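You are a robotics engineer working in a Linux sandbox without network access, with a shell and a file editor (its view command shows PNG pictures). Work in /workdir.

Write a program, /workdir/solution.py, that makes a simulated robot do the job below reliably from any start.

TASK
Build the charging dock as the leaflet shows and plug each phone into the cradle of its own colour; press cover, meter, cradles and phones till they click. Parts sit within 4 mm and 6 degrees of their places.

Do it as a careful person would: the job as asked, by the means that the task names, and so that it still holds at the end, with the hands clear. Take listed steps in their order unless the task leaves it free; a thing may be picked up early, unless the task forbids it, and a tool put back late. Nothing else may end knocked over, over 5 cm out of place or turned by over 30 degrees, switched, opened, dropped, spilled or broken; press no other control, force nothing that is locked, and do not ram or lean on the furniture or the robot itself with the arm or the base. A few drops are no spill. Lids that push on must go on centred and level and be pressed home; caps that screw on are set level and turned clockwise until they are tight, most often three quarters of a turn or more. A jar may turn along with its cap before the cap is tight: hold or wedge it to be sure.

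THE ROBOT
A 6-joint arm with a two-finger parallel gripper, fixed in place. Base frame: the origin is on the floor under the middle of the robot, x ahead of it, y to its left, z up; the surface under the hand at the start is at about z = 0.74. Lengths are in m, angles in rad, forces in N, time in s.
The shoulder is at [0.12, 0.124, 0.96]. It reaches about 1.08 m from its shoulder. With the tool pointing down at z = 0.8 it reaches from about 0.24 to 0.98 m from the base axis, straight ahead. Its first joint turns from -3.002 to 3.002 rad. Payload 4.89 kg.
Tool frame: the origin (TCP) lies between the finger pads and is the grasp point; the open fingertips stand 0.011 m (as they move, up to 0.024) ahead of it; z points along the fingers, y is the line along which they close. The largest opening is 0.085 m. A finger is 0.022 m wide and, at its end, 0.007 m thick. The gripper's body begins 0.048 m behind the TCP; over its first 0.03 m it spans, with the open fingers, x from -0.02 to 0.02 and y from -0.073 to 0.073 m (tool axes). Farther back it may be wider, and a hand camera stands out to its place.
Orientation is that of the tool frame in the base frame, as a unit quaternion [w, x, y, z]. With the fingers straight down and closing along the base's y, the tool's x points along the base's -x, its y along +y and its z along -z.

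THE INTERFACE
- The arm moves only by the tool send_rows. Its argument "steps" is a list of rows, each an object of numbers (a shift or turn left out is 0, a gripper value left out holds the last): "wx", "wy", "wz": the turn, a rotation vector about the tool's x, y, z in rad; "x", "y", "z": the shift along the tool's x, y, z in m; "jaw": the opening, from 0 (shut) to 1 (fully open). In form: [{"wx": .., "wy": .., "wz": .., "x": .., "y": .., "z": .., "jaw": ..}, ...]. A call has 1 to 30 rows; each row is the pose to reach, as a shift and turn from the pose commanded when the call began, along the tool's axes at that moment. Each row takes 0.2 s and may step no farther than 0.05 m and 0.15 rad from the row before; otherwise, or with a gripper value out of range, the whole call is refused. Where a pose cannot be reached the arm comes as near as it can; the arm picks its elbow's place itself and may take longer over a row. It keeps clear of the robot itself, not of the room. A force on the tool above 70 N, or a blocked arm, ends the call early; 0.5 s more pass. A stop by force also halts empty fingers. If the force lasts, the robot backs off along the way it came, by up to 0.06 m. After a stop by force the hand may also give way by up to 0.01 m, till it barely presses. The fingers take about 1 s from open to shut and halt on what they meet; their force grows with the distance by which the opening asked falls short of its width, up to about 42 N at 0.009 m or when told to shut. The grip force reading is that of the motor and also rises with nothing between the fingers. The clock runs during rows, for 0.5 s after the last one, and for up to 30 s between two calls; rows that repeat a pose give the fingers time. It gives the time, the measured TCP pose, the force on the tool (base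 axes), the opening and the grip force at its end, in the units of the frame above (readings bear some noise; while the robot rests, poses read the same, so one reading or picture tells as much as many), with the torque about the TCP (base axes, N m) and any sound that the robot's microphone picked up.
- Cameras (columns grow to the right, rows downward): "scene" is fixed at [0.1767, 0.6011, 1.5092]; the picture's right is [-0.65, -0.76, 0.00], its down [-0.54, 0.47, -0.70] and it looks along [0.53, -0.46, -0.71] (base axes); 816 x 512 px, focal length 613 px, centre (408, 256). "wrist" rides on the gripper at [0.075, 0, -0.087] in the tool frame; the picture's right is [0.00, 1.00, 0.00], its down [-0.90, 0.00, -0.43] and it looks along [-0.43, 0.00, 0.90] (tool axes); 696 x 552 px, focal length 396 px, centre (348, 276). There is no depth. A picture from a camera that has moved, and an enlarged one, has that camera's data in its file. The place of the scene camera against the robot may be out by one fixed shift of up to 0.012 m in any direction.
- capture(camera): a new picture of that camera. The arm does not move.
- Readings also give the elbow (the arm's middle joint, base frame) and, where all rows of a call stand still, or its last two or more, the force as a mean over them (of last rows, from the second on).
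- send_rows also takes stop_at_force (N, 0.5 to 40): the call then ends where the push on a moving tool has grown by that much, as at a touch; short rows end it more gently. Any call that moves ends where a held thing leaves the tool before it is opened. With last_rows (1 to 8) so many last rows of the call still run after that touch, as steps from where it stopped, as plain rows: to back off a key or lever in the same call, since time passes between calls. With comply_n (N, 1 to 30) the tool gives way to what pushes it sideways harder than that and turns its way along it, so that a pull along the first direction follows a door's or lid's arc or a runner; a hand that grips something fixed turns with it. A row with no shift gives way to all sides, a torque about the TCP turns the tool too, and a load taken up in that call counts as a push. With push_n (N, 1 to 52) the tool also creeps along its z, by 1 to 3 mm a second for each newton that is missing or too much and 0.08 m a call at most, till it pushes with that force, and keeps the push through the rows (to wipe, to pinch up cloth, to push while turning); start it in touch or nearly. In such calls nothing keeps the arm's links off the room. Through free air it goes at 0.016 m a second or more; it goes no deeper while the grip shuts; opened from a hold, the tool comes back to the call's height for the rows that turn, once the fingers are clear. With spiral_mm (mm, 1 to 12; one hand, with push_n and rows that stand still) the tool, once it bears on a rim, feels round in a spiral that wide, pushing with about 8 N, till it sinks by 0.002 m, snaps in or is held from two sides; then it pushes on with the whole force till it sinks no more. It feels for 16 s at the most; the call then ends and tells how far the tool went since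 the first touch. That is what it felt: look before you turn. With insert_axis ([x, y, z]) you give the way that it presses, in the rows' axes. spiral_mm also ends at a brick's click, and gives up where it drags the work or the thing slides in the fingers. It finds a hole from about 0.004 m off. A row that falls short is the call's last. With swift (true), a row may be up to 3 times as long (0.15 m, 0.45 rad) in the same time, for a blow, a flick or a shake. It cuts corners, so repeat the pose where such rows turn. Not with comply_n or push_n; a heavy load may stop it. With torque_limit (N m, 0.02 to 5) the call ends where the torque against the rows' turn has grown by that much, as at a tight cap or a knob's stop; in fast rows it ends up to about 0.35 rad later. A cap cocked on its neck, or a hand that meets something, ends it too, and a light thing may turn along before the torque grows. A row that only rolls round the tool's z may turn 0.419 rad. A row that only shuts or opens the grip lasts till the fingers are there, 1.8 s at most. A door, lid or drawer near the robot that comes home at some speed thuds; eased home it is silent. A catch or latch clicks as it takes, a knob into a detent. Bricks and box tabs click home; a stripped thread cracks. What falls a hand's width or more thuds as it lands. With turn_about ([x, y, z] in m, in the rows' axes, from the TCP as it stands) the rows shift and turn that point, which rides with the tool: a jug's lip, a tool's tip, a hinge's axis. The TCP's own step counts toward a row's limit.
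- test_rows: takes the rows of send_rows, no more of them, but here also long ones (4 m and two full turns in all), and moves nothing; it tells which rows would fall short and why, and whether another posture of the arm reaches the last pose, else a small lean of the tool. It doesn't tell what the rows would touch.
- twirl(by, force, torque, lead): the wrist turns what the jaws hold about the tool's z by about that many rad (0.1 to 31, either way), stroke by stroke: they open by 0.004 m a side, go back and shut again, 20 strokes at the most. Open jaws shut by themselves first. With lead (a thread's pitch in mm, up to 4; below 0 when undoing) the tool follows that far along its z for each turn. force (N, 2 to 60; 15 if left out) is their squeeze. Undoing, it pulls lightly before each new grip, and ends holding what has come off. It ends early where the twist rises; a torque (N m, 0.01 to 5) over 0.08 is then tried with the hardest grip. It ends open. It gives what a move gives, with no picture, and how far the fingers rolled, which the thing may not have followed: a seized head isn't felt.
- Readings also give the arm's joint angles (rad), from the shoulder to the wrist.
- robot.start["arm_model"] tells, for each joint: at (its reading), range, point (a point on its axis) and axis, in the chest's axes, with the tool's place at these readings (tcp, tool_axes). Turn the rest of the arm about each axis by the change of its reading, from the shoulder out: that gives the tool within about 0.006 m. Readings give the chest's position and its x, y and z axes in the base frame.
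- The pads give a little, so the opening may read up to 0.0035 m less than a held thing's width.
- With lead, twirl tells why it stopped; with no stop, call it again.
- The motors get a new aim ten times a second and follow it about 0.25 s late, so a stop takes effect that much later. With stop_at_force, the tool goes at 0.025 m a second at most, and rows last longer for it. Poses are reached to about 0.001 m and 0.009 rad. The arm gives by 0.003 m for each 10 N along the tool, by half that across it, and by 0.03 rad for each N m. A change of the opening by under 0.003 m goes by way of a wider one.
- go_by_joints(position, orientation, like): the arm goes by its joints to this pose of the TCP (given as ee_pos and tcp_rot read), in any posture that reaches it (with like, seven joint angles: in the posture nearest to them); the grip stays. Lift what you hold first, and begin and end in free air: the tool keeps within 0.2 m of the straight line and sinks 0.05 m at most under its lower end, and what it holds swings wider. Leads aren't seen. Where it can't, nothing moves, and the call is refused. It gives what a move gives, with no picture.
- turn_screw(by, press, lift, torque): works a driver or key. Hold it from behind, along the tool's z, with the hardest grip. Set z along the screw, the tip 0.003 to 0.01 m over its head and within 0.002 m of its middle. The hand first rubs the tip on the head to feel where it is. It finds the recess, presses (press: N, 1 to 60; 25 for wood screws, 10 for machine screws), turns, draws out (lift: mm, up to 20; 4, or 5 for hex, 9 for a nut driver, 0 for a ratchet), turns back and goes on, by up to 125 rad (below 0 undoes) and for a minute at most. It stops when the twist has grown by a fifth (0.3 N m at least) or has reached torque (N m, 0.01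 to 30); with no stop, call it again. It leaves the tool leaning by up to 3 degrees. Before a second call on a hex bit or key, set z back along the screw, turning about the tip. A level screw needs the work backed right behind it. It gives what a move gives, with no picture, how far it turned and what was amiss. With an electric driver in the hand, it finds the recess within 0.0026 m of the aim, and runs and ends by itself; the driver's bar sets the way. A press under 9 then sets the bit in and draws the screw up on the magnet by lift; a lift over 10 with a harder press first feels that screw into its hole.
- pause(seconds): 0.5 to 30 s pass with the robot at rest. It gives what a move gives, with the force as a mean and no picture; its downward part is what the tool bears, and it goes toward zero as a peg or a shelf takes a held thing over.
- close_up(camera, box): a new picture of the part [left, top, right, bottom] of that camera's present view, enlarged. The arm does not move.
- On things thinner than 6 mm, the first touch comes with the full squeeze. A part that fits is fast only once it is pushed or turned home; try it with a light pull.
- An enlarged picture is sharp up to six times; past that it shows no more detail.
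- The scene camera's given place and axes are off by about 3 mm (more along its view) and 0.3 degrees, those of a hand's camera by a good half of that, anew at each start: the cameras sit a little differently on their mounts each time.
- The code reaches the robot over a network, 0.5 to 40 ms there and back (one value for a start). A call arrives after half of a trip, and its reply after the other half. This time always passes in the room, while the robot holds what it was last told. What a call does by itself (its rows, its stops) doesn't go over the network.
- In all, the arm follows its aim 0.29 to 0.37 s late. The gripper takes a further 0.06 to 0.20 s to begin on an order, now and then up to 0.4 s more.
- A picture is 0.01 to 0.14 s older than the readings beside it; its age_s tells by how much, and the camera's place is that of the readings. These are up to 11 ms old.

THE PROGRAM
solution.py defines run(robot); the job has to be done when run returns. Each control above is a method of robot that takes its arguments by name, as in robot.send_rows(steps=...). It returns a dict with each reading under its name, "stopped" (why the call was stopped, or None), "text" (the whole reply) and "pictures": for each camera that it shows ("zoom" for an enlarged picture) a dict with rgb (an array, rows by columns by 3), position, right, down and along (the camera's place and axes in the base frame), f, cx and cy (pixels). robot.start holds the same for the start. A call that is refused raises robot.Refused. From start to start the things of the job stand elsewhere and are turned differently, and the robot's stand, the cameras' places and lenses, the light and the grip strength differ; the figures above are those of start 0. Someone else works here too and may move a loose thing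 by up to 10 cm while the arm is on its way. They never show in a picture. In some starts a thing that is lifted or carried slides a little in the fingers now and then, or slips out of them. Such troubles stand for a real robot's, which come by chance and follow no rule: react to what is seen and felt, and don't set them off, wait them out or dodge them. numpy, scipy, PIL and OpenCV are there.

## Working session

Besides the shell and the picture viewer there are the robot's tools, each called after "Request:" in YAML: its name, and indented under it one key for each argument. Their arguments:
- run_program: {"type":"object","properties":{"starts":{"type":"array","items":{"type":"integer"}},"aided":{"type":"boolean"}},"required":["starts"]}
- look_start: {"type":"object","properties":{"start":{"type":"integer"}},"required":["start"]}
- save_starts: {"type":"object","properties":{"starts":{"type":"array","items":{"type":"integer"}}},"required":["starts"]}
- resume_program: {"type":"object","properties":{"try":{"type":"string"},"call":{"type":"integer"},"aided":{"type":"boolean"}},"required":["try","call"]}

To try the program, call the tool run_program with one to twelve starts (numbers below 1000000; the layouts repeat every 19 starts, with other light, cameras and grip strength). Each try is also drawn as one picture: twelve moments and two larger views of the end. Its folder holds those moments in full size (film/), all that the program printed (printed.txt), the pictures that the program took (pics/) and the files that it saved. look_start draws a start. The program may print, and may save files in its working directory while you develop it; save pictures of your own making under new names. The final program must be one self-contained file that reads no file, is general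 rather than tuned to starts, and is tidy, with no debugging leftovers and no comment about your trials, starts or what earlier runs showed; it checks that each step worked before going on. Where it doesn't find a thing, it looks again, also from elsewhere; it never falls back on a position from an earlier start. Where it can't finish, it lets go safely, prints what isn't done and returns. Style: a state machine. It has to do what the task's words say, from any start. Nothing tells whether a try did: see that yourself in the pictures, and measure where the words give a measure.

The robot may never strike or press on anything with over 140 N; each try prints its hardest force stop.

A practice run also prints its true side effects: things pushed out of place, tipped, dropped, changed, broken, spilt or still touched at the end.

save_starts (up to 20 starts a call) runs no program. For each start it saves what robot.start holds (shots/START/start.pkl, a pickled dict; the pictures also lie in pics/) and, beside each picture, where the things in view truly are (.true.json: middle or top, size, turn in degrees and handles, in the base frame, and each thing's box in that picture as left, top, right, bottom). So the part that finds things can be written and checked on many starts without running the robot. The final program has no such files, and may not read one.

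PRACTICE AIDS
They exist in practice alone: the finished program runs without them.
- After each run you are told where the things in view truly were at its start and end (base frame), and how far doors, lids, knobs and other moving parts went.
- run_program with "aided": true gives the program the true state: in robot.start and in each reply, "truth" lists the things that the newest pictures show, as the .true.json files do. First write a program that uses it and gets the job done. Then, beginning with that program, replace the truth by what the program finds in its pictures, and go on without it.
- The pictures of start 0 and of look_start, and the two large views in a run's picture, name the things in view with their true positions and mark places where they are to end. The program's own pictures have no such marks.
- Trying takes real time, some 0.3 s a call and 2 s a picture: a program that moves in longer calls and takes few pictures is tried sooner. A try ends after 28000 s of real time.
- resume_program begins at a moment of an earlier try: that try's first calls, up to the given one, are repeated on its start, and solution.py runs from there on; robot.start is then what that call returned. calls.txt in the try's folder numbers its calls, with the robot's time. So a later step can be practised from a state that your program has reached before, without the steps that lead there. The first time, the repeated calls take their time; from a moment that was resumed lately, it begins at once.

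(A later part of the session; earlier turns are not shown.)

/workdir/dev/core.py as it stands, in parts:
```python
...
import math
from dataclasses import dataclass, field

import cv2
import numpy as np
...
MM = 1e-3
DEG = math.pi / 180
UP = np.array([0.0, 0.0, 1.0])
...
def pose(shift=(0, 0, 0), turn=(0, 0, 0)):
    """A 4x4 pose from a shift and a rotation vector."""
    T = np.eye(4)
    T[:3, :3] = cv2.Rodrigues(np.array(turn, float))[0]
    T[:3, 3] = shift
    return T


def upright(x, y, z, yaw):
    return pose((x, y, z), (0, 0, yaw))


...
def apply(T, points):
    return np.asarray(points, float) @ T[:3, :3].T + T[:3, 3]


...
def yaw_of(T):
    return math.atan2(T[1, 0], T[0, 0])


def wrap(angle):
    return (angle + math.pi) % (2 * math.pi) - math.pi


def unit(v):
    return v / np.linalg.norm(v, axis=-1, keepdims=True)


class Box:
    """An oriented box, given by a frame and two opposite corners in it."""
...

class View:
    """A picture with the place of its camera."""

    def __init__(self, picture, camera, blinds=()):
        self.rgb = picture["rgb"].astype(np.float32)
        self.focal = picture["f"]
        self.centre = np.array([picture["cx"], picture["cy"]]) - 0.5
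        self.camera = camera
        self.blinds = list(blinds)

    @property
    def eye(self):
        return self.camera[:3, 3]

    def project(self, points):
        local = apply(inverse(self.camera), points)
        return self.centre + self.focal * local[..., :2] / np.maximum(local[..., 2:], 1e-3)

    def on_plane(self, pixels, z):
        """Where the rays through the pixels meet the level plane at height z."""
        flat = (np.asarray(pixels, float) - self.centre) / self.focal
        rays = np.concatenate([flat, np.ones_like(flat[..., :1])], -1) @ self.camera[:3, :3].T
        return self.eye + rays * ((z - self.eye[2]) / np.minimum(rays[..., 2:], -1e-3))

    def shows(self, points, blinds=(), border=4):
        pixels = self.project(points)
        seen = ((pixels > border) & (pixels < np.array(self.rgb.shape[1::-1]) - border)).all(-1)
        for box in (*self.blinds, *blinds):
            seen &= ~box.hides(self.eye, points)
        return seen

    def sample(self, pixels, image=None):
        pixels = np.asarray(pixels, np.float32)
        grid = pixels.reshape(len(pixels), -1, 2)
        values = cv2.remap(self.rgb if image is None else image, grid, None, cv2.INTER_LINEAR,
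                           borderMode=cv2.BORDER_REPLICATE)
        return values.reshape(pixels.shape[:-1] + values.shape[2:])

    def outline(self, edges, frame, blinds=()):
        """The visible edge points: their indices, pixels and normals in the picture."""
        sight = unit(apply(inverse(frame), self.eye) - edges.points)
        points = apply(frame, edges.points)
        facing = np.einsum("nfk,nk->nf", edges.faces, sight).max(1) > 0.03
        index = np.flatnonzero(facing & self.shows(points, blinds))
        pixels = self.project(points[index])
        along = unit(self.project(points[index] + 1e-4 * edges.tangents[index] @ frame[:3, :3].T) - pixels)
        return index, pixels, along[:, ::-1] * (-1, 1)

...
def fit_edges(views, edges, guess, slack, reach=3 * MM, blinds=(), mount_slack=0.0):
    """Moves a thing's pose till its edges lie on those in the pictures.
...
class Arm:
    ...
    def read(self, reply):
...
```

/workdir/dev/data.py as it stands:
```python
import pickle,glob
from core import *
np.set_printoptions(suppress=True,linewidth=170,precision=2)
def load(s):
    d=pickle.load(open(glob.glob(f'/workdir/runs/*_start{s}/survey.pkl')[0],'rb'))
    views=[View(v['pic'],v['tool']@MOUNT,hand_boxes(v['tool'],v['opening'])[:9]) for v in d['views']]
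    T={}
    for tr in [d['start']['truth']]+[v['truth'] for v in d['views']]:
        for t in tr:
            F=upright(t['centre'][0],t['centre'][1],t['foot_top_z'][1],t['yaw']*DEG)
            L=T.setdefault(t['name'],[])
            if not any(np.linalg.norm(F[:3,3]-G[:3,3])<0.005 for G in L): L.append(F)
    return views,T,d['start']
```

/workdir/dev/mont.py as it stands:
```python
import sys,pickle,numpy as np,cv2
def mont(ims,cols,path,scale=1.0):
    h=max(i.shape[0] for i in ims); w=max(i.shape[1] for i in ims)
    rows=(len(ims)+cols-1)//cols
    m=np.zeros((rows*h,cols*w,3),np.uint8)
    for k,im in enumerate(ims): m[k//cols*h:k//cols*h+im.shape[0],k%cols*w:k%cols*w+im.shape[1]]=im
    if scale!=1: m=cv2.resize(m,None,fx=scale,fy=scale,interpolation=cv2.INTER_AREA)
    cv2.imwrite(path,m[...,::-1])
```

```bash
cd /workdir/dev && cat src/*.py > core.py && cat exp5.py && cat col.py && python -c "
from data import *
from mont import mont
v,T,s=load(19)
print({k:len(x) for k,x in T.items()})
print(s.keys()); print(s['arm_model'])
mont([x.rgb.astype(np.uint8) for x in v]+[s['pictures']['scene']['rgb'][:, :696]],3,'/tmp/a.png',0.9)
print(s['truth'][0])
"
```

```text
def tr(robot,names):
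    o=robot.capture(camera='wrist')
    for t in o['truth']:
        if t['name'] in names: print('    truth',t['name'],t['centre'],t['foot_top_z'],t['yaw'])
    return o
def run(robot):
    a=Arm(robot); names=('red cradle','red mended phone')
    robot.start['truth']=tr(robot,names)['truth']; D=truth_frame(robot,'dock base'); D[:3,3]=(0.6395,0.095,0.7636)
    top=D@pose((BAY_X[0]*MM,0,0.150)); yaw=split_turn(a.aim)[0]
    G=hand_pose(top[:3,3]+UP*(0.024+0.002),yaw); a.move(G,stop_at_force=3)
    for f in (15,30,45):
        a.send([a.aim]*10,push_n=f); a.aim=a.tool; print('push',f,(a.tool[:3,3]-UP*0.024-top[:3,3])*1000,a.force,a.reply['torque'])
    a.move(shifted(a.aim,UP*0.06)); tr(robot,names)
    # ledge on the robot's side
    led=apply(D,(BAY_X[0]*MM,-0.040,0.022))
    T=hand_pose((0,0,0),0,0)@pose(turn=(0,-0.7,0))
    if T[0,2]<0: T=hand_pose((0,0,0),0,0)@pose(turn=(0,0.7,0))
    T=pose(turn=(0,0.0,0))@T
    print('z',T[:3,2])
    lowest=min([apply(T,(s*0.011,0,0.024)) for s in (1,-1)],key=lambda p:p[2]); high=max([apply(T,(s*0.011,0,0.024)) for s in (1,-1)],key=lambda p:p[2])
    print(lowest,high)
    # roll by 90 deg so that the thin side leads
    T=T@pose(turn=(0,0,math.pi/2))
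    tips=[apply(T,(0,s*0.007,0.024)) for s in (1,-1)]; print(tips)
    p=max(tips,key=lambda p:p[0])
    G=shifted(T,led+(0.002,0,0)-p)
    a.move(shifted(a.aim,[-0.12,0,0]),shifted(G,[-0.05,0,0.08]),shifted(G,[0,0,0.012]),stop_at_force=5)
    o=robot.capture(camera='scene'); cv2.imwrite('side.png',o['pictures']['scene']['rgb'][...,::-1])
    for f in (5,10,20):
        a.move(shifted(a.aim,-UP*0.03),stride=0.001,stop_at_force=f); print('ledge',f,(a.tool[:3,3]-G[:3,3])*1000,a.force,a.reply['torque'])
    a.move(shifted(a.aim,[-0.02,0,0.03])); tr(robot,names)
from data import *
from collections import defaultdict
S=defaultdict(list)
for s in range(19,38):
    views,T,_=load(s)
    px=np.vstack([v.rgb[300::4,::4].reshape(-1,3) for v in views])
    mx,mn=px.max(1),px.min(1); ok=(mx-mn<0.22*mx)&(mx<250); ok&=mx>np.percentile(mx[ok],50)
    w=np.median(px[ok],0); g=w.mean()/w
    def add(tag,F,pts):
        for v in views:
            P=apply(F,np.array(pts)*MM)
            if v.shows(P).all() and np.linalg.norm(P[0,:2]-v.eye[:2])<0.33:
                c=np.median(v.sample(v.project(P)),0)*g; h=cv2.cvtColor((c/255).astype(np.float32)[None,None],cv2.COLOR_RGB2HSV)[0,0]
                S[tag].append([(h[0]+30)%360-30,h[1],h[2]*255/np.percentile(v.rgb.max(2),90)])
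    for k,c in enumerate(COLOURS):
        for F in T.get(c+' cradle',[]): add(c+' cradle',F,[(x,y,0) for x in (-8,8) for y in (-20,0,20)])
        for F in T.get(c+' mended phone',[]): add(c+' phone',F,[(0,y,-2) for y in (-20,0,20)])
        add(c+' tab',T['dock base'][0],[(BAY_X[k]+x,TAB_Y,0) for x in (-4,0,4)])
    add('dock',T['dock base'][0],[(85,y,0) for y in (-20,0,20)])
    add('stripe',T['power module'][0],[(x,-16,0) for x in (-6,0,6)]); add('module',T['power module'][0],[(x,-5,0) for x in (-16,0,16)])
    add('orange',T['module cover'][0],[(x,-27,0) for x in (-6,0,6)]); add('cover',T['module cover'][0],[(x,0,0) for x in (-20,20)])
    add('dot',T['current meter'][0],[(x,-12.7,0) for x in (-1,0,1)]); add('display',T['current meter'][0],[(x,6,0) for x in (-5,0,5)]); add('meter',T['current meter'][0],[(x,-13,0) for x in (-10,10)])
    for F in T['divider'][2:3]: add('rack',F,[(x,y,-63) for x in (-16,16) for y in (-39,39)]); add('divider',F,[(0,y,-3) for y in (-20,0,20)])
    print(s,g,end=';')
print()
for k,v in S.items():
    p=np.percentile(v,[3,50,97],axis=0); print(f'{k:14s}',len(v),'h',p[:,0].round(),'s',p[:,1],'v',p[:,2])
{'dock base': 1, 'power module': 1, 'divider': 6, 'module cover': 1, 'current meter': 1, 'red cradle': 1, 'red mended phone': 1, 'yellow cradle': 1, 'yellow mended phone': 1, 'green cradle': 1, 'green mended phone': 1}
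dict_keys(['stopped', 'text', 'time', 'ee_pos', 'tcp_rot', 'wrist_force', 'torque', 'grip_width', 'gripper_force', 'joint angles', 'elbow', 'chest position', 'chest axes', 'truth', 'arm_model'])
{'at': [0.51906, 0.12165, 0.0, 1.77378, 1.8956, 1.5708, 0.51906], 'range': [[-2.96706, 2.96706], [-1.65806, 1.95477], [0.0, 0.0], [0.03491, 2.86234], [-1.15192, 4.76475], [-2.96706, 2.96706], [-3.05433, 3.05433]], 'point': [[0.06, 0.0, 0.0], [-0.0085, 0.1198, 0.0], [-0.0085, 0.1198, 0.0], [0.1013, 0.0317, 0.4219], [0.4239, 0.216, 0.2968], [0.3609, 0.3262, 0.2968], [0.4477, 0.3759, 0.1968]], 'axis': [[0.0, 0.0, 1.0], [-0.4961, 0.8683, 0.0], [0.0, 0.0, 0.0], [-0.4961, 0.8683, 0.0], [0.4961, -0.8683, 0.0], [-0.8683, -0.4961, 0.0], [0.0, 0.0, -1.0]], 'slides': [False, False, False, False, False, False, False], 'tcp': [0.4477, 0.3759, 0.0547], 'tool_axes': [[-1.0, 0.0, 0.0], [0.0, 1.0, 0.0], [0.0, 0.0, -1.0]]}Traceback (most recent call last):
  File "<string>", line 7, in <module>
    mont([x.rgb.astype(np.uint8) for x in v]+[s['pictures']['scene']['rgb'][:, :696]],3,'/tmp/a.png',0.9)
                                              ~^^^^^^^^^^^^
KeyError: 'pictures'
```

View /tmp/a.png

```text
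The path /tmp/a.png does not exist. Please provide a valid path.
```

```bash
cd /workdir/dev && python -c "
from data import *
from mont import mont
v,T,s=load(19)
sc=cv2.imread('../start0/pics/000_scene.png')[...,::-1]
mont([x.rgb.astype(np.uint8) for x in v]+[sc[:, 60:756]],3,'/tmp/a.png',0.9)
print(s['truth'][0])
"; ls ../shots | head -30; ls ../runs/016_start19
```

```text
{'name': 'dock base', 'centre': [0.571, 0.254, 0.752], 'size': [0.305, 0.116, 0.022], 'yaw': 174.0, 'tilt': 0, 'foot_top_z': [0.74, 0.764]}
0
1
10
11
12
13
14
15
16
17
18
2
3
4
5
6
7
8
9
calls.txt
film
film.png
pics
printed.txt
solution.py
survey.pkl
```

View /tmp/a.png

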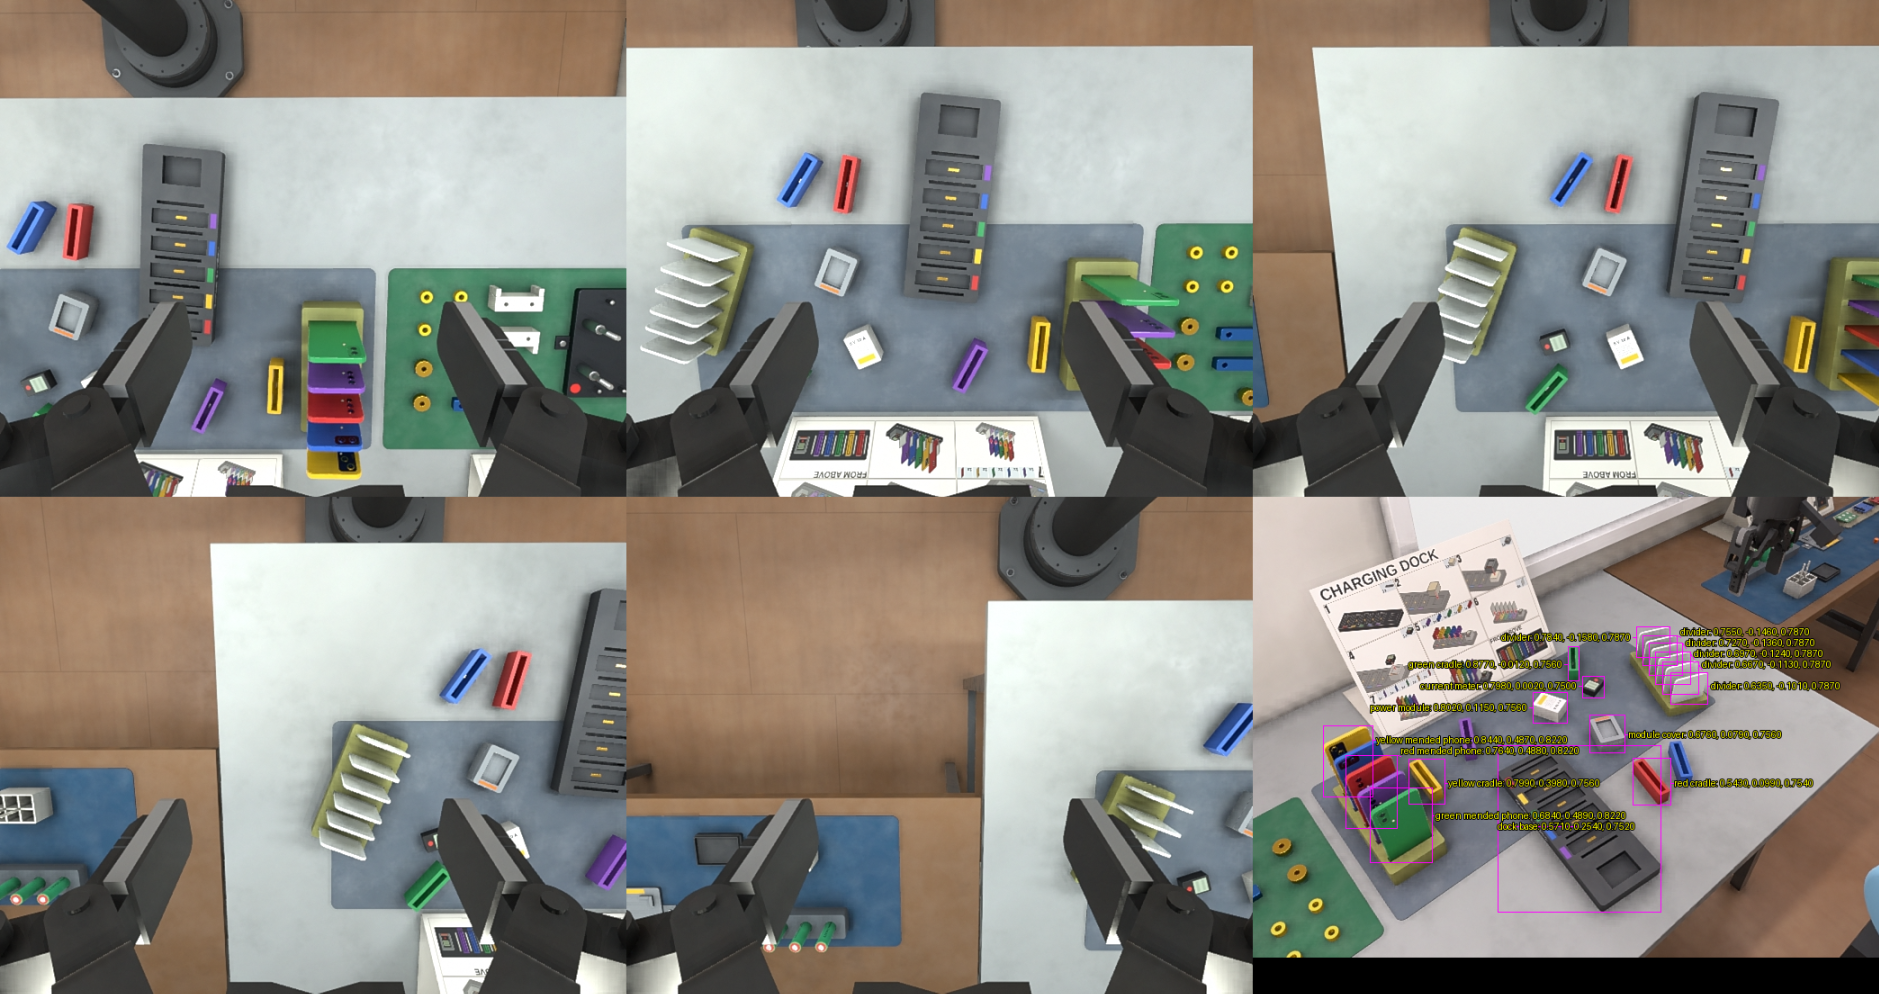

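```bash
cd /workdir/dev && cat > src/20_shapes.py <<'EOF'


# ---------------------------------------------------------------- the parts

class Edges:
    """Points on the straight edges of a thing, with the faces that meet there."""

    def __init__(self, *groups):
        lines = [line for group in groups for line in group]
        points, tangents, faces, owners = [], [], [], []
        for k, (a, b, normals) in enumerate(lines):
            a, b = np.array(a, float), np.array(b, float)
            count = int(np.clip(np.linalg.norm(b - a) / 3.0, 3, 20))
            points.append(np.linspace(a, b, count) * MM)
            tangents.append(np.tile(unit(b - a), (count, 1)))
            faces.append(np.tile(np.array(normals, float), (count, 1, 1)))
            owners.append(np.full(count, k))
        self.points, self.tangents = np.vstack(points), np.vstack(tangents)
        self.faces, self.line = np.vstack(faces), np.concatenate(owners)


def rectangle(x, y, width, length, z=0.0, trim=1.0, on_sides=False):
    """The four sides of a level rectangle (mm), on a top face or at the foot of the walls."""
    lines = []
    for sign in (1, -1):
        u, v = width / 2, length / 2
        for a, b, wall in (((x - u + trim, y + sign * v, z), (x + u - trim, y + sign * v, z), (0, sign, 0)),
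                           ((x + sign * u, y - v + trim, z), (x + sign * u, y + v - trim, z), (sign, 0, 0))):
            lines.append((a, b, (wall, wall) if on_sides else (UP, UP)))
    return lines


def block(width, length, height, trim):
    return rectangle(0, 0, width, length, 0, trim) + rectangle(0, 0, width, length, -height, trim, True)


def plate(thickness, width, height, trim):
    """The edges of an upright plate with rounded corners (mm)."""
    lines = []
    for side in (1, -1):
        x, v, face = side * thickness / 2, width / 2, (side, 0, 0)
        lines.append(((x, trim - v, 0), (x, v - trim, 0), (face, UP)))
        lines.append(((x, trim - v, -height), (x, v - trim, -height), (face, face)))
        for end in (1, -1):
            lines.append(((x, end * v, -trim), (x, end * v, trim - height), (face, (0, end, 0))))
    return lines


class Marks:
    """Points (mm) of a thing that show a tone, or must not, while one face looks at the camera and another doesn't."""

    def __init__(self, tone, points, face=UP, averted=(0, 0, 0), wanted=True):
        self.tone, self.wanted = tone, wanted
        self.points = np.array(points, float) * MM
        self.face, self.averted = (np.broadcast_to(np.array(n, float), self.points.shape) for n in (face, averted))


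def dots(xs, ys, zs=(0,)):
    return list(itertools.product(xs, ys, zs))


def halo(tone, size, gap):
    """Marks just outside a block's silhouette, where its own tone must have ended."""
    half, axes, rows = np.array(size) / 2, np.eye(3), []
    for i, j, k in itertools.permutations(range(3)):
        for a, b in itertools.product((1, -1), repeat=2):
            for share in np.linspace(-0.6, 0.6, 1 + math.ceil(size[k] / 50)):
                edge = (a * axes[i] + b * axes[j] + share * axes[k] - UP) * half
                rows.append((edge + gap * (0.5 * a * axes[i] + b * axes[j]), a * axes[i], b * axes[j]))
    return Marks(tone, *zip(*rows), wanted=False)


@dataclass(eq=False)
class Kind:
    """A kind of thing (sizes in mm).  Its frame lies in the middle of its top face; its front is at -y."""
    size: tuple
    edges: Edges
    marks: list
    symmetric: bool = False

    def __post_init__(self):
        self.size = np.array(self.size) * MM
        self.height = self.size[2]

    def box(self, frame, margin=0.0):
        u, v = self.size[:2] / 2 + margin
        return Box(frame, (-u, -v, -self.height), (u, v, margin))


COLOURS = ("red", "yellow", "green", "blue", "purple")
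BAY_X = [-119 + 42 * i for i in range(5)]
SLOT_X = [-140 + 42 * i for i in range(6)]
MODULE_X = 118
TAB_Y = -50.5

DOCK = Kind(
    (305, 116, 22),
    Edges(rectangle(0, 0, 305, 116, trim=9), rectangle(MODULE_X, 0, 41, 57),
          *[rectangle(x, 0, 22.8, 84.8) for x in BAY_X],
          *[rectangle(x, TAB_Y, 22, 9, 0.45) for x in BAY_X],
          *[rectangle(x, 0, 4.9, 70.9) for x in SLOT_X]),
    [*[Marks(COLOURS[i], dots((BAY_X[i], BAY_X[i] - 6, BAY_X[i] + 6), [TAB_Y])) for i in (2, 3, 1, 4, 0)],
     Marks("dark", dots((*SLOT_X, 100, 140), (-50, 50)))])
MODULE = Kind(
    (40, 56, 28),
    Edges(rectangle(0, 0, 40, 56, -0.7, 4), rectangle(0, 0, 40, 56, -27.3, 4, True),
          rectangle(0, -16.1, 28.9, 9.4, 0.1)),
    [Marks("yellow", dots((0, -6, 6, -11, 11), (-16, -14, -18))),
     Marks("pale", dots((-16, -8, 0, 8, 16), (-7, 24)) + dots((-17, 17), (3, 13))),
     Marks("yellow", dots((-18, 18), [-16]) + dots((-10, 0, 10), (-25, -8)), wanted=False)])
COVER = Kind(
    (48, 64, 28),
    Edges(block(48, 64, 28, 6), rectangle(0, 0, 31, 45), rectangle(0, -27.2, 30, 5, 0.6)),
    [Marks("orange", dots((0, -6, 6, -12, 12), [-27.2])),
     Marks("pale", dots((-20, 20), (-18, -6, 6, 18)) + dots((-12, 0, 12), [27])),
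     Marks("orange", dots((-20, 20), [-25]) + dots((-10, 0, 10), (-36, -18)), wanted=False)])
METER = Kind(
    (30, 44, 16),
    Edges(rectangle(0, 0, 29.8, 43.4, -0.7, 4), rectangle(0, 0, 29.8, 43.4, -15.3, 4, True),
          rectangle(0, 6.15, 23.7, 22, 0.3), rectangle(0, 10.85, 19.6, 4.3, 0.3), rectangle(0, 1.7, 19.6, 4.4, 0.3)),
    [Marks("red", dots((0, -1.5, 1.5), [-12.7]) + dots([0], (-11.2, -14.2))),
     Marks("dark", dots((-11, -8, 8, 11), (-17, -10))),
     Marks("pale", dots((-8, 0, 8), (-2, 6.3, 14.5)))])
CRADLE = Kind(
    (22, 84, 28),
    Edges(block(22, 84, 28, 3), rectangle(0, 0, 10, 73.6)),
    [Marks("own", dots((8, -8), (0, -19, 19, -38, 38))), halo("own", (22, 84, 28), 5)],
    symmetric=True)
DIVIDER = Kind(
    (4, 70, 80), Edges(plate(4, 70, 80, 9)), [Marks("pale", dots([0], (0, -12, 12, -24, 24), [-2]))], symmetric=True)
PHONE = Kind(
    (8.4, 72, 148),
    Edges(plate(7, 72, 148, 11)),
    [Marks("own", dots([0], (0, -12, 12, -24, 24), [-1])),
     Marks("own", dots([4], (-20, 0, 20), (-45, -60)), face=(1, 0, 0)),
     Marks("own", dots([-4], (-20, 0, 20), (-20, -40)), face=(-1, 0, 0), wanted=False)])


def rack(length, width, height):
    rim = dots(np.linspace(-0.46, 0.46, 9) * length, (4 - width / 2, width / 2 - 4))
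    ends = dots((5 - length / 2, length / 2 - 5), np.linspace(-0.3, 0.3, 4) * width)
    marks = [Marks("olive", rim + ends), halo("olive", (length, width, height), 5)]
    return Kind((length, width, height), Edges(block(length, width, height, 10)), marks, symmetric=True)


DIVIDER_RACK = rack(188.5, 88.4, 22)
PHONE_RACK = rack(210, 94, 35)

# The leaflet stands on a leaning board; x runs down the sheet and y to its right.
BOARD_LEAN = 60 * DEG
BOARD = Kind(
    (333, 420, 8),
    Edges([((159.5 - s, -201, 0), (159.5 - s, 201, 0), (UP, UP)) for s in (0, 88, 176)],
          [((159, u, 0), (-16, u, 0), (UP, UP)) for u in (-201.5, -67.2, 67.2, 201.5)],
          rectangle(118.5, 134.5, 46, 121, trim=5)),
    [*[Marks(COLOURS[i], dots((118.5, 110, 127), [88 + 17.5 * i])) for i in (2, 3, 1, 4, 0)],
     Marks("pale", dots((150, 85), (-190, -75, -60, 60, 75, 190)))])
EOF
python - <<'EOF'
import re
p='/workdir/dev/src/30_vision.py'
s=open(p).read()
s=s.replace('''class View:
    """A picture with the place of its camera."""

    def __init__(self, picture, camera, blinds=()):
        self.rgb = picture["rgb"].astype(np.float32)
''','''# Hue (degrees), saturation and brightness (against the picture's light tones), each from and to.
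TONES = {
    "red": [((-22, 14), (0.30, 1), (0.15, 9))],
    "orange": [((6, 38), (0.14, 1), (0.65, 9))],
    "yellow": [((34, 54), (0.38, 1), (0.35, 9)), ((34, 70), (0.30, 1), (1.0, 9))],
    "olive": [((52, 80), (0.14, 0.75), (0.2, 0.98))],
    "green": [((110, 168), (0.27, 1), (0.15, 9))],
    "blue": [((205, 240), (0.42, 1), (0.15, 9))],
    "purple": [((252, 300), (0.27, 1), (0.15, 9))],
    "pale": [((-30, 330), (0, 0.22), (0.68, 9))],
    "dark": [((-30, 330), (0, 0.35), (0, 0.70))],
}


def white_of(views):
    """The colour in which the camera shows light, neutral things."""
    pixels = np.vstack([view.rgb[::4, ::4].reshape(-1, 3) for view in views])
    most, least = pixels.max(1), pixels.min(1)
    neutral = (most - least < 0.22 * most) & (most < 250)
    white = np.median(pixels[neutral & (most >= np.median(most[neutral]))], axis=0)
    return white / white.mean() * np.percentile(most, 90)


class View:
    """A picture with the place of its camera."""

    def __init__(self, picture, camera, blinds=(), white=(200, 200, 200)):
        self.rgb = picture["rgb"].astype(np.float32)
        self.white = white
''')
s=s.replace('''    def outline(self, edges''','''    @cached_property
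    def tones(self):
        hsv = cv2.cvtColor(cv2.GaussianBlur(self.rgb, (3, 3), 0.6) / np.float32(self.white), cv2.COLOR_RGB2HSV)
        hsv[..., 0] = (hsv[..., 0] + 30) % 360 - 30
        return {name: sum(cv2.inRange(hsv, *zip(*limits)) > 0 for limits in ranges).clip(0, 1).astype(np.float32)
                for name, ranges in TONES.items()}

    def count_marks(self, marks, colour, frames, blinds=None):
        """For each of the poses, how many of the marks look right and how many are in sight."""
        points = marks.points @ frames[:, :3, :3].transpose(0, 2, 1) + frames[:, None, :3, 3]
        sight = unit(np.einsum("nij,ni->nj", frames[:, :3, :3], self.eye - frames[:, :3, 3])[:, None] - marks.points)
        seen = ((sight * marks.face).sum(-1) > 0.05) & ((sight * marks.averted).sum(-1) < 0.05)
        if blinds is not None:
            seen &= self.shows(points, blinds)
        tone = self.sample(self.project(points), self.tones[colour if marks.tone == "own" else marks.tone])
        return ((tone if marks.wanted else 1 - tone) * seen).sum(1), seen.sum(1)

    def outline(self, edges''')
s=s.replace('''        pixels = np.asarray(pixels, np.float32)
        grid = pixels.reshape(len(pixels), -1, 2)
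        values = cv2.remap(self.rgb if image is None else image, grid, None, cv2.INTER_LINEAR,
                           borderMode=cv2.BORDER_REPLICATE)
''','''        values = cv2.remap(self.rgb if image is None else image, np.asarray(pixels, np.float32), None,
                           cv2.INTER_LINEAR, borderMode=cv2.BORDER_REPLICATE)
''')
s+='''

def likeness(views, kind, colour, frames, blinds=()):
    """For each of the poses, how well the colours in the pictures match the thing's marks (0 to 1)."""
    shares = []
    for marks in kind.marks:
        right, seen = np.sum([view.count_marks(marks, colour, frames, blinds) for view in views], axis=0)
        shares.append((right + 0.25) / (seen + 0.5))
    return np.sqrt(np.mean(shares, axis=0) * np.min(shares, axis=0))


def sightings(view, kind, colour, rest, blinds, limit=4):
    """The likeliest poses of a thing in one picture; rest is its pose when it stands at the origin."""
    first = kind.marks[0]
    anchor = apply(rest, first.points[0])
    tone = view.tones[colour if first.tone == "own" else first.tone]
    border = 2 * round(0.015 * view.focal / (view.eye[2] - anchor[2])) + 1
    pixels = np.argwhere(tone > cv2.erode(tone, np.ones((border, border))))[:, ::-1]
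    grain = max(2 * MM, kind.size.max() / 80)
    seeds = np.unique(np.round(view.on_plane(pixels, anchor[2])[:, :2] / grain), axis=0) * grain
    seeds = np.column_stack([seeds, np.full(len(seeds), anchor[2])])
    seeds = seeds[(np.hypot(seeds[:, 0], seeds[:, 1]) < 1.25) & view.shows(seeds, blinds)]
    frames, merits = [], []
    for yaw in np.arange(0, 2 * math.pi, 2 * grain / kind.size.max()):
        turned = upright(0, 0, 0, yaw) @ rest
        tried = np.tile(turned, (len(seeds), 1, 1))
        tried[:, :3, 3] += seeds - apply(turned, first.points[0])
        merit = np.ones(len(tried))
        for marks in kind.marks:
            if len(tried):
                right, seen = view.count_marks(marks, colour, tried)
                share = (right + 0.25) / (seen + 0.5)
                tried, merit = tried[share > 0.45], (merit * share)[share > 0.45]
        frames.append(tried)
        merits.append(merit)
    frames, best = np.concatenate(frames)[np.argsort(-np.concatenate(merits))], []
    while len(frames) and len(best) < limit:
        best.append(frames[0])
        frames = frames[np.linalg.norm(frames[:, :3, 3] - frames[0, :3, 3], axis=1) > 0.3 * kind.size[:2].min() + 0.005]
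    return best
'''
open(p,'w').write(s)
p='/workdir/dev/src/10_geometry.py'
s=open(p).read()
s=s.replace("from dataclasses import dataclass, field\n","from dataclasses import dataclass, field\nfrom functools import cached_property\n")
open(p,'w').write(s)
EOF
cat src/*.py > core.py; cat leaf.py | head -40; cat > t_tones.py <<'EOF'
from data import *
from mont import mont
import sys
col={'red':(255,0,0),'orange':(255,140,0),'yellow':(255,255,0),'olive':(128,128,0),'green':(0,200,0),'blue':(0,0,255),'purple':(170,0,255),'pale':(255,255,255),'dark':(40,40,40)}
ims=[]
for s in map(int,sys.argv[1:]):
    v,T,_=load(s); w=white_of(v); print(s,w,[np.percentile(x.rgb.max(2),90) for x in v])
    x=v[1]; x.white=w
    im=np.full(x.rgb.shape,128,np.uint8)
    for k in ['pale','dark','olive','orange','red','yellow','green','blue','purple']: im[x.tones[k]>0]=col[k]
    ims+=[x.rgb.astype(np.uint8),im]
mont(ims,4,'/tmp/a.png',0.7)
EOF
python t_tones.py 20 21 22 23 24 25
```

```text
from data import *
sift=cv2.SIFT_create(contrastThreshold=0.02)
for s in range(19,38,1):
    views,T,_=load(s); P=[]
    F=[sift.detectAndCompute(cv2.cvtColor(v.rgb.astype(np.uint8),cv2.COLOR_RGB2GRAY),None) for v in views]
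    for i in range(4):
        a,b=views[i],views[i+1]
        m=[x for x,y in cv2.BFMatcher().knnMatch(F[i][1],F[i+1][1],k=2) if x.distance<0.8*y.distance]
        u=np.array([F[i][0][x.queryIdx].pt for x in m]); w=np.array([F[i+1][0][x.trainIdx].pt for x in m])
        Ms=[np.array([[v.focal,0,v.centre[0]],[0,v.focal,v.centre[1]],[0,0,1]])@inverse(v.camera)[:3] for v in (a,b)]
        X=cv2.triangulatePoints(*Ms,u.T,w.T); X=(X[:3]/X[3]).T
        ok=(np.linalg.norm(a.project(X)-u,axis=1)<1.5)&(X[:,2]>0.76)&(X[:,2]<1.1)&(np.abs(X[:,:2]).max(1)<1.3)
        P.append(X[ok])
    P=np.vstack(P); best=None; rng=np.random.default_rng(0)
    for k in range(500):
        q=P[rng.choice(len(P),3,replace=False)]; n=np.cross(q[1]-q[0],q[2]-q[0]); n/=np.linalg.norm(n)+1e-12
        inl=np.abs((P-q[0])@n)<0.004
        if np.linalg.norm(n)>0.5 and abs(n[2])<0.85 and (best is None or inl.sum()>best.sum()): best=inl
    Q=P[best]; c=Q.mean(0); n=np.linalg.svd(Q-c)[2][2]; n*=np.sign(n[2])
    print(s,len(P),len(Q),'n',n,'lean',round(math.degrees(math.asin(n[2]))),'foot x %.3f'%(c[0]+(c[2]-0.742)*n[2]/n[0]),'y',np.percentile(Q[:,1],[0,3,97,100]),'ztop %.2f'%Q[:,2].max())
    if s in (21,30,37):
        fx=c[0]+(c[2]-0.742)*n[2]/n[0]
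        yy,ss=np.meshgrid(np.arange(0.55,-0.1,-0.001),np.arange(0.22,-0.03,-0.001))
        G=np.stack([fx+ss*0.5,yy,0.742+ss*0.866],-1); acc=[]
        for v in views[:4]:
            im=v.sample(v.project(G)); im[~v.shows(G.reshape(-1,3)).reshape(G.shape[:2])]=np.nan; acc.append(im)
        cv2.imwrite(f'../pics/lf{s}.png',np.nan_to_num(np.nanmedian(acc,0))[...,::-1])
20 [246.09 247.18 241.73] [np.float32(236.0), np.float32(244.0), np.float32(246.0), np.float32(247.0), np.float32(251.0)]
21 [210.83 208.6  198.56] [np.float32(193.0), np.float32(206.0), np.float32(208.0), np.float32(222.0), np.float32(197.0)]
22 [231.15 225.72 218.13] [np.float32(216.0), np.float32(222.0), np.float32(218.0), np.float32(226.0), np.float32(230.0)]
23 [219.55 219.55 208.89] [np.float32(228.0), np.float32(217.0), np.float32(220.0), np.float32(207.0), np.float32(210.0)]
24 [246.06 243.85 236.09] [np.float32(223.0), np.float32(237.0), np.float32(254.0), np.float32(238.0), np.float32(241.0)]
25 [219.92 218.82 212.26] [np.float32(222.0), np.float32(218.0), np.float32(218.0), np.float32(213.0), np.float32(217.0)]
```

View /tmp/a.png

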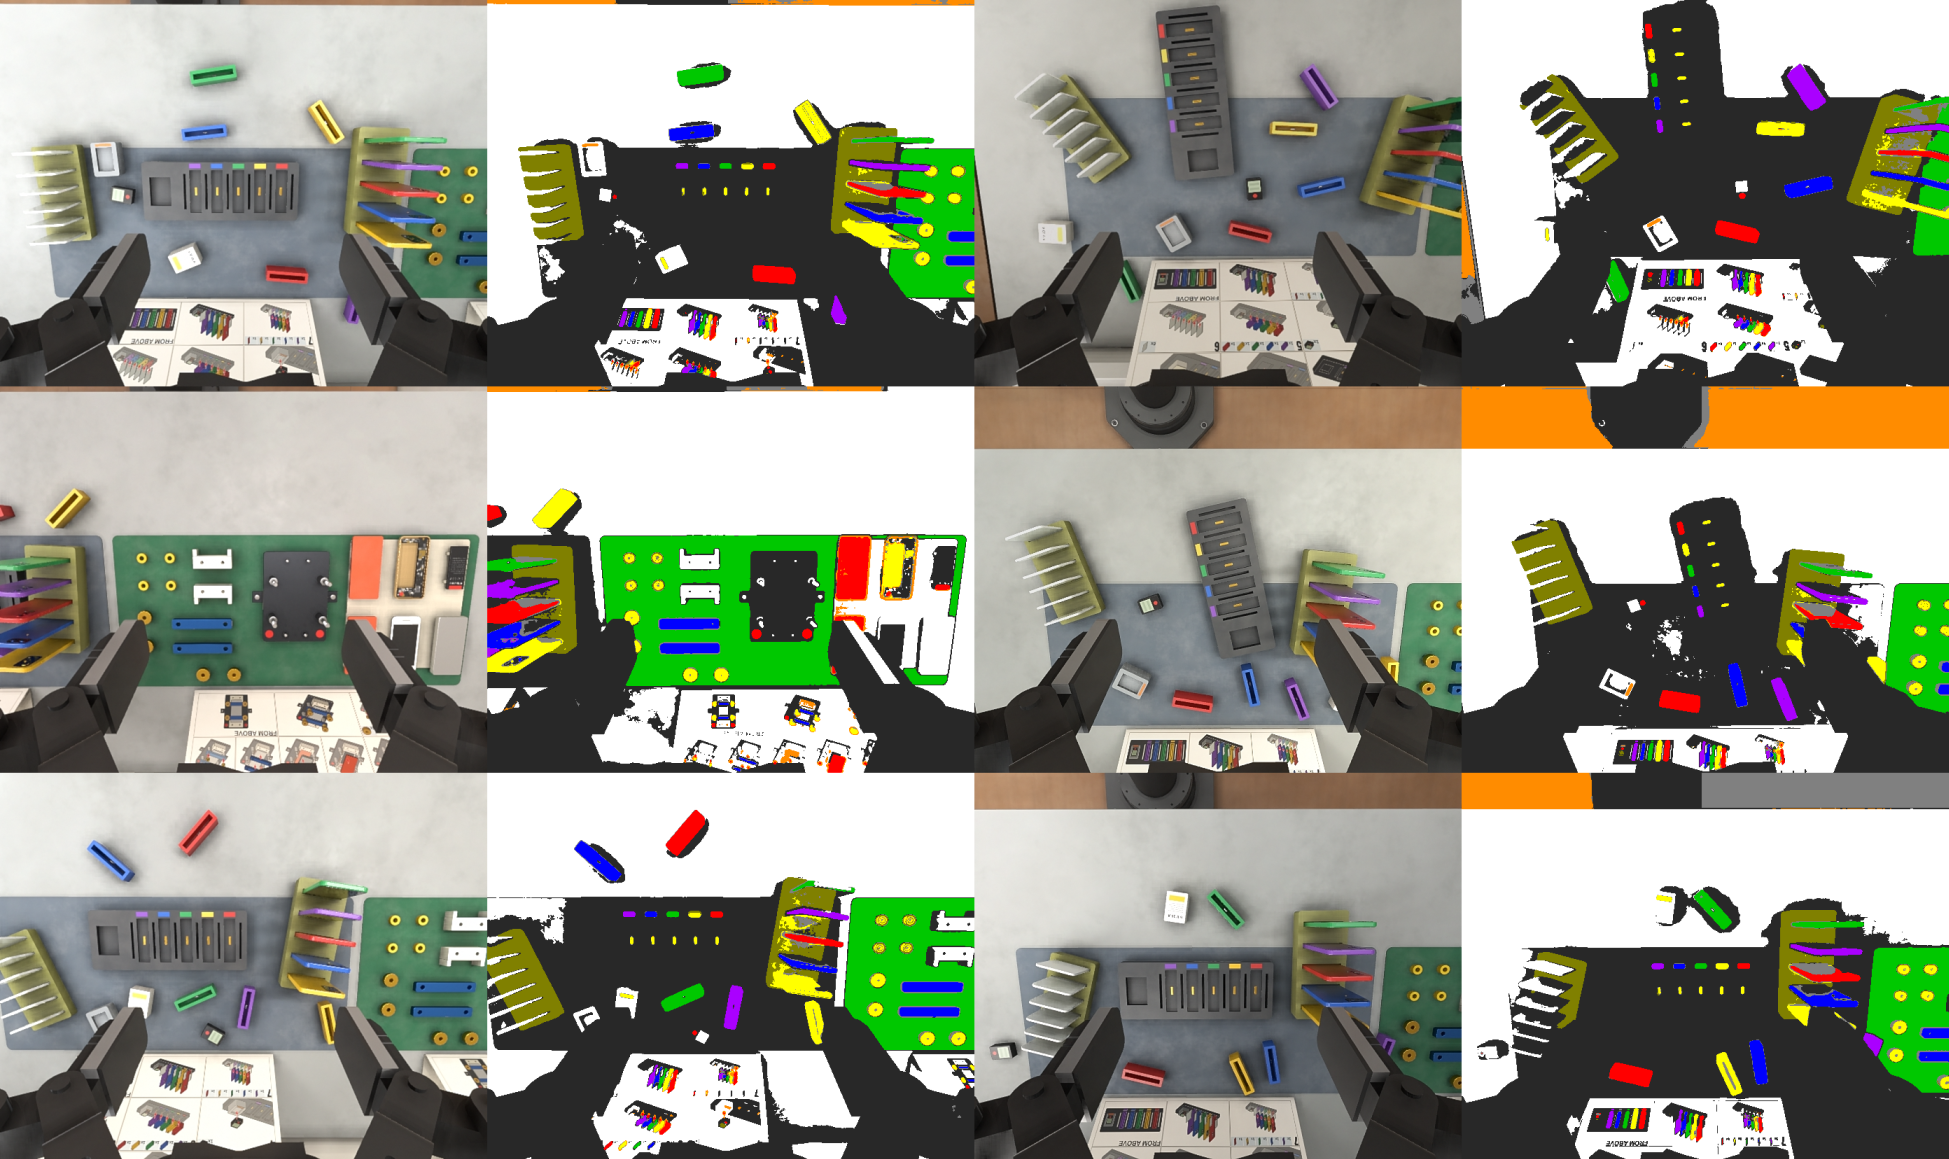

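```bash
cd /workdir/dev && sed -i 's/"pale": \[((-30, 330), (0, 0.22), (0.68, 9))\]/"pale": [((-30, 330), (0, 0.22), (0.58, 9))]/' src/30_vision.py && cat src/*.py > core.py && cat > t_find.py <<'EOF'
from data import *
from mont import mont
import sys,time
def find(kind,colour,views,rest,blinds,own=lambda F:[]):
    G=[g for v in views for g in sightings(v,kind,colour,rest,blinds)]
    if not G: return []
    G=np.array(G); L=likeness(views,kind,colour,G,blinds); out=[]
    for g in G[np.argsort(-L)]:
        if any(np.linalg.norm(g[:3,3]-o[3][:3,3])<0.004 and abs(math.sin(yaw_of(g)-yaw_of(o[3])))<0.1 for o in out): continue
        bl=blinds+own(g)
        f=fit_edges(views,kind.edges,g,[.006,.006,.002,.01,.01,.1],max(0.004,kind.size.max()/25),bl)
        out.append((likeness(views,kind,colour,f.frame[None],bl)[0],f.support,f.seen,f.frame))
        if len(out)>=5: break
    return sorted(out,key=lambda o:-o[0]*o[1])
def plates(kind,n,pitch,rise):
    return lambda F:[kind.box(F@pose(((i-(n-1)/2)*pitch,0,rise)),0.003) for i in range(n)]
for s in map(int,sys.argv[1:]):
    views,T,_=load(s); w=white_of(views)
    for v in views: v.white=w
    blinds=[]; line=f'{s}: '; t0=time.time(); ims=[np.clip(v.rgb,0,255).astype(np.uint8) for v in views]
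    for name,kind,colour in [('board',BOARD,None),('prack',PHONE_RACK,None),('drack',DIVIDER_RACK,None),('dock base',DOCK,None),('power module',MODULE,None),('module cover',COVER,None),('current meter',METER,None)]+[(c+' cradle',CRADLE,c) for c in COLOURS]:
        rest=pose((0,0,0.741+kind.height)) if kind is not BOARD else pose((0,0,0.741+0.144),(0,BOARD_LEAN,0))
        own={'prack':plates(PHONE,5,.04,.119),'drack':plates(DIVIDER,6,.032,.063)}.get(name,lambda F:[])
        out=find(kind,colour,views,rest,blinds,own)
        if not out: line+=f'\n   {name} NONE'; continue
        l,sup,seen,F=out[0]
        other=[o for o in out if np.linalg.norm(o[3][:3,3]-F[:3,3])>0.02]
        err=''
        tf=None
        if name in T: tf=T[name][0]
        if name=='prack': tf=T['red mended phone'][0]
        if name=='drack': tf=T['divider'][0].copy(); tf[:3,3]=np.mean([t[:3,3] for t in T['divider']],0)
        if tf is not None:
            e=np.linalg.norm((F-tf)[:2,3])*1000; a=wrap(yaw_of(F)-yaw_of(tf)); a=math.asin(math.sin(a)) if kind.symmetric else a
            err=f'err {e:.0f} {a/DEG:.0f}'+(' BAD' if e>5 or abs(a)>0.06 else '')
        if 'BAD' in err or l<0.75 or sup<0.5 or (other and other[0][0]*other[0][1]>0.5*l*sup):
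            line+=f'\n   {name} l {l:.2f} sup {sup:.2f} seen {seen:.2f} {err} '+(f'next {other[0][0]:.2f} {other[0][1]:.2f}' if other else '')
        for v,im in zip(views,ims):
            for u in v.outline(kind.edges,F,blinds+own(F))[1]: cv2.circle(im,(int(u[0]*16),int(u[1]*16)),14,(255,0,255),-1,cv2.LINE_AA,4)
        blinds=blinds+[kind.box(F)]+own(F)
    print(line,'  (%.1fs)'%(time.time()-t0),flush=True)
    mont(ims,3,f'/tmp/f{s}.png',0.9)
EOF
(python t_find.py $(seq 19 28) > /tmp/o1 & python t_find.py $(seq 29 37) > /tmp/o2; wait; cat /tmp/o1 /tmp/o2)
```

```text
Still running in the background as job /tmp/bash_jobs.1000/d2b1d05f734d (pid 3065).
```

```bash
cat /tmp/o1 /tmp/o2; top -bn1 | head -12; env | grep -i thread
```

```text
19: 
   board l 0.93 sup 0.86 seen 0.26  next 0.85 0.80
   prack l 0.96 sup 0.99 seen 0.23 err 1 -0 next 0.85 0.67
   drack l 0.98 sup 0.90 seen 0.39 err 1 0 next 0.91 0.70
   yellow cradle l 0.99 sup 1.00 seen 0.49 err 1 -0 next 0.77 0.76
   green cradle l 0.99 sup 0.99 seen 0.32 err 1 0 next 0.76 0.81
   blue cradle l 0.99 sup 0.99 seen 0.76  next 0.95 0.56
   purple cradle l 0.99 sup 1.00 seen 0.36  next 0.80 0.77   (81.6s)
20: 
   prack l 0.99 sup 0.93 seen 0.23 err 2 -0 next 0.82 0.74
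   drack l 0.98 sup 0.88 seen 0.35 err 3 0 next 0.78 0.63
   yellow cradle l 0.99 sup 0.94 seen 0.48 err 2 0 next 0.78 0.67
   blue cradle l 0.99 sup 1.00 seen 0.58  next 0.93 0.62   (89.2s)
21: 
   drack l 0.95 sup 0.90 seen 0.10 err 620 -50 BAD next 0.95 0.88
   red cradle l 0.99 sup 0.94 seen 0.54 err 0 0 next 0.80 0.68
   yellow cradle l 0.99 sup 0.98 seen 0.50 err 1 0 next 0.77 0.73
   green cradle l 0.99 sup 0.83 seen 0.29 err 6 -1 BAD next 0.82 0.28
   blue cradle l 0.99 sup 1.00 seen 0.49  next 0.86 0.58
   purple cradle l 0.99 sup 1.00 seen 0.46  next 0.74 0.70   (105.5s)
22: 
   board l 0.84 sup 0.38 seen 0.15  next 0.50 0.43
   prack l 0.99 sup 0.91 seen 0.39 err 1 -0 next 0.91 0.66
   drack l 0.94 sup 0.92 seen 0.11 err 0 -0 next 0.85 0.67
   power module l 0.99 sup 0.98 seen 0.33 err 1 -0 next 0.92 0.62
   red cradle l 0.99 sup 0.95 seen 0.51 err 1 0 next 0.80 0.68   (150.2s)
23: 
   board l 0.53 sup 0.36 seen 0.18  next 0.52 0.26
   drack l 0.97 sup 0.79 seen 0.42 err 2 0 next 0.94 0.64
   power module l 0.97 sup 1.00 seen 0.17 err 1 1 next 0.98 0.56   (93.1s)
29: 
   prack l 0.96 sup 1.00 seen 0.21 err 1 1 next 0.81 0.86
   drack l 0.98 sup 0.92 seen 0.38 err 2 0 next 0.93 0.67
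   red cradle l 0.99 sup 0.95 seen 0.50 err 2 0 next 0.78 0.63
   purple cradle l 0.98 sup 0.99 seen 0.26  next 0.76 0.76   (98.9s)
30: 
   board l 0.53 sup 0.24 seen 0.12  next 0.52 0.25
   prack l 0.98 sup 0.99 seen 0.25 err 3 -0 next 0.79 0.67
   drack l 0.97 sup 0.94 seen 0.20 err 562 -12 BAD next 0.97 0.89
   dock base l 0.13 sup 0.94 seen 0.81 err 2 -0 
   power module l 0.79 sup 0.44 seen 0.32 err 104 -83 BAD next 0.64 0.53
   module cover l 0.99 sup 0.81 seen 0.61 err 3 -0 next 0.68 0.71
   current meter l 0.75 sup 0.71 seen 0.48 err 3 1 next 0.65 0.39
   red cradle l 0.99 sup 0.90 seen 0.45 err 3 -1 next 0.78 0.72
   yellow cradle l 0.83 sup 0.56 seen 0.60 err 6 0 BAD 
   blue cradle l 0.99 sup 0.95 seen 0.51  next 0.84 0.57
   purple cradle l 0.99 sup 0.82 seen 0.32  next 0.76 0.66   (95.7s)
31: 
   board l 0.89 sup 0.79 seen 0.33  next 0.69 0.54
   drack l 0.97 sup 0.80 seen 0.35 err 3 0 next 0.61 1.00
   power module l 0.95 sup 0.96 seen 0.24 err 3 0 next 0.94 0.58
   yellow cradle l 0.99 sup 0.94 seen 0.40 err 2 0 next 0.84 0.70
   green cradle l 0.94 sup 0.96 seen 0.45 err 2 0 next 0.70 0.73
   blue cradle l 0.99 sup 1.00 seen 0.32  next 0.95 0.56
   purple cradle l 0.99 sup 0.91 seen 0.50  next 0.77 0.64   (100.8s)
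32: 
   drack l 0.98 sup 0.99 seen 0.32 err 0 -0 next 0.97 0.70
   current meter l 0.99 sup 0.75 seen 0.75 err 1 0 next 0.95 0.59
   red cradle l 0.99 sup 1.00 seen 0.40 err 1 -0 next 0.79 0.76
   yellow cradle l 0.99 sup 0.99 seen 0.46 err 1 -0 next 0.76 0.81
   blue cradle l 0.99 sup 0.99 seen 0.66  next 0.93 0.57
   purple cradle l 0.93 sup 0.85 seen 0.47  next 0.78 0.66   (110.9s)
33: 
   board l 0.71 sup 0.85 seen 0.30  next 0.53 0.26
   prack l 0.96 sup 0.97 seen 0.23 err 2 -0 next 0.81 0.69
   drack l 0.93 sup 0.94 seen 0.30 err 2 0 next 0.81 0.55
   power module l 0.99 sup 0.90 seen 0.59 err 2 -0 next 0.96 0.63
   current meter l 0.69 sup 0.76 seen 0.67 err 2 -0 next 0.67 0.36
   red cradle l 0.99 sup 0.96 seen 0.49 err 2 -0 next 0.77 0.73
   yellow cradle l 0.99 sup 0.99 seen 0.36 err 2 -0 next 0.76 0.68
   blue cradle l 0.99 sup 1.00 seen 0.38  next 0.94 0.61
   purple cradle l 0.99 sup 0.96 seen 0.40  next 0.75 0.65   (100.3s)
top - 04:51:26 up  1:54,  0 users,  load average: 3.27, 2.75, 1.53
Tasks: 85 total, 3 running, 82 sleep, 0 d-sleep, 0 stopped, 0 zombie
%Cpu(s):100.0 us,  0.0 sy,  0.0 ni,  0.0 id,  0.0 wa,  0.0 hi,  0.0 si,  0.0 st 
MiB Mem :   3984.8 total,   2759.2 free,   1129.3 used,    316.5 buff/cache     
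MiB Swap:      0.0 total,      0.0 free,      0.0 used.   2855.5 avail Mem 

  PID USER      PR  NI    VIRT    RES    SHR S  %CPU  %MEM     TIME+ COMMAND
 3074 agent     20   0 1062992 605156  49352 R  98.0  14.8   9:43.74 python3.13
 3071 agent     20   0  786896 329016  49392 R  93.1   8.1   9:43.57 python3.13
    1 root      10 -10   66068  13408  10116 S   0.0   0.3   0:20.31 process_a+
    2 root      20   0       0      0      0 S   0.0   0.0   0:00.00 kthreadd
    3 root      20   0       0      0      0 S   0.0   0.0   0:00.00 pool_work+
```

```bash
kill -- -$(cat /tmp/bash_jobs.1000/d2b1d05f734d/pid); cd /workdir/dev && python -m cProfile -s tottime t_find.py 30 | head -36
```

```text
30: 
   board l 0.53 sup 0.24 seen 0.12  next 0.52 0.25
   prack l 0.98 sup 0.99 seen 0.25 err 3 -0 next 0.79 0.67
   drack l 0.97 sup 0.94 seen 0.20 err 562 -12 BAD next 0.97 0.89
   dock base l 0.13 sup 0.94 seen 0.81 err 2 -0 
   power module l 0.79 sup 0.44 seen 0.32 err 104 -83 BAD next 0.64 0.53
   module cover l 0.99 sup 0.81 seen 0.61 err 3 -0 next 0.68 0.71
   current meter l 0.75 sup 0.71 seen 0.48 err 3 1 next 0.65 0.39
   red cradle l 0.99 sup 0.90 seen 0.45 err 3 -1 next 0.78 0.72
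   yellow cradle l 0.83 sup 0.56 seen 0.60 err 6 0 BAD 
   blue cradle l 0.99 sup 0.95 seen 0.51  next 0.84 0.57
   purple cradle l 0.99 sup 0.82 seen 0.32  next 0.76 0.66   (108.4s)
         4162345 function calls (4147114 primitive calls) in 109.235 seconds

   Ordered by: internal time

   ncalls  tottime  percall  cumtime  percall filename:lineno(function)
   302058   31.103    0.000   31.103    0.000 {method 'reduce' of 'numpy.ufunc' objects}
    22921   27.706    0.001   95.425    0.004 core.py:350(count_marks)
   208455   12.985    0.000   13.051    0.000 core.py:42(apply)
    31111   12.146    0.000   24.919    0.001 core.py:321(project)
    30016    5.246    0.000    5.246    0.000 {remap}
    27856    3.721    0.000   15.645    0.001 core.py:69(unit)
       60    3.426    0.057  100.567    1.676 core.py:450(sightings)
    30006    2.567    0.000   12.198    0.000 _linalg.py:2623(norm)
    80735    1.419    0.000    4.058    0.000 core.py:86(hides)
    25301    0.977    0.000    0.977    0.000 {built-in method numpy._core._multiarray_umath.c_einsum}
   307333    0.735    0.000    0.735    0.000 {built-in method numpy.asarray}
     1419    0.505    0.000    2.362    0.002 core.py:370(find_edges)
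    35567    0.451    0.000    0.726    0.000 core.py:35(inverse)
     1480    0.370    0.000    0.370    0.000 {method 'sort' of 'numpy.ndarray' objects}
    47079    0.253    0.000    0.347    0.000 _twodim_base_impl.py:176(eye)
    10523    0.249    0.000    0.249    0.000 {Rodrigues}
     2838    0.240    0.000    0.240    0.000 {built-in method scipy.ndimage._nd_image.correlate1d}
       58    0.215    0.004    6.708    0.116 core.py:397(fit_edges)
     3430    0.211    0.000    4.449    0.001 core.py:331(shows)
```

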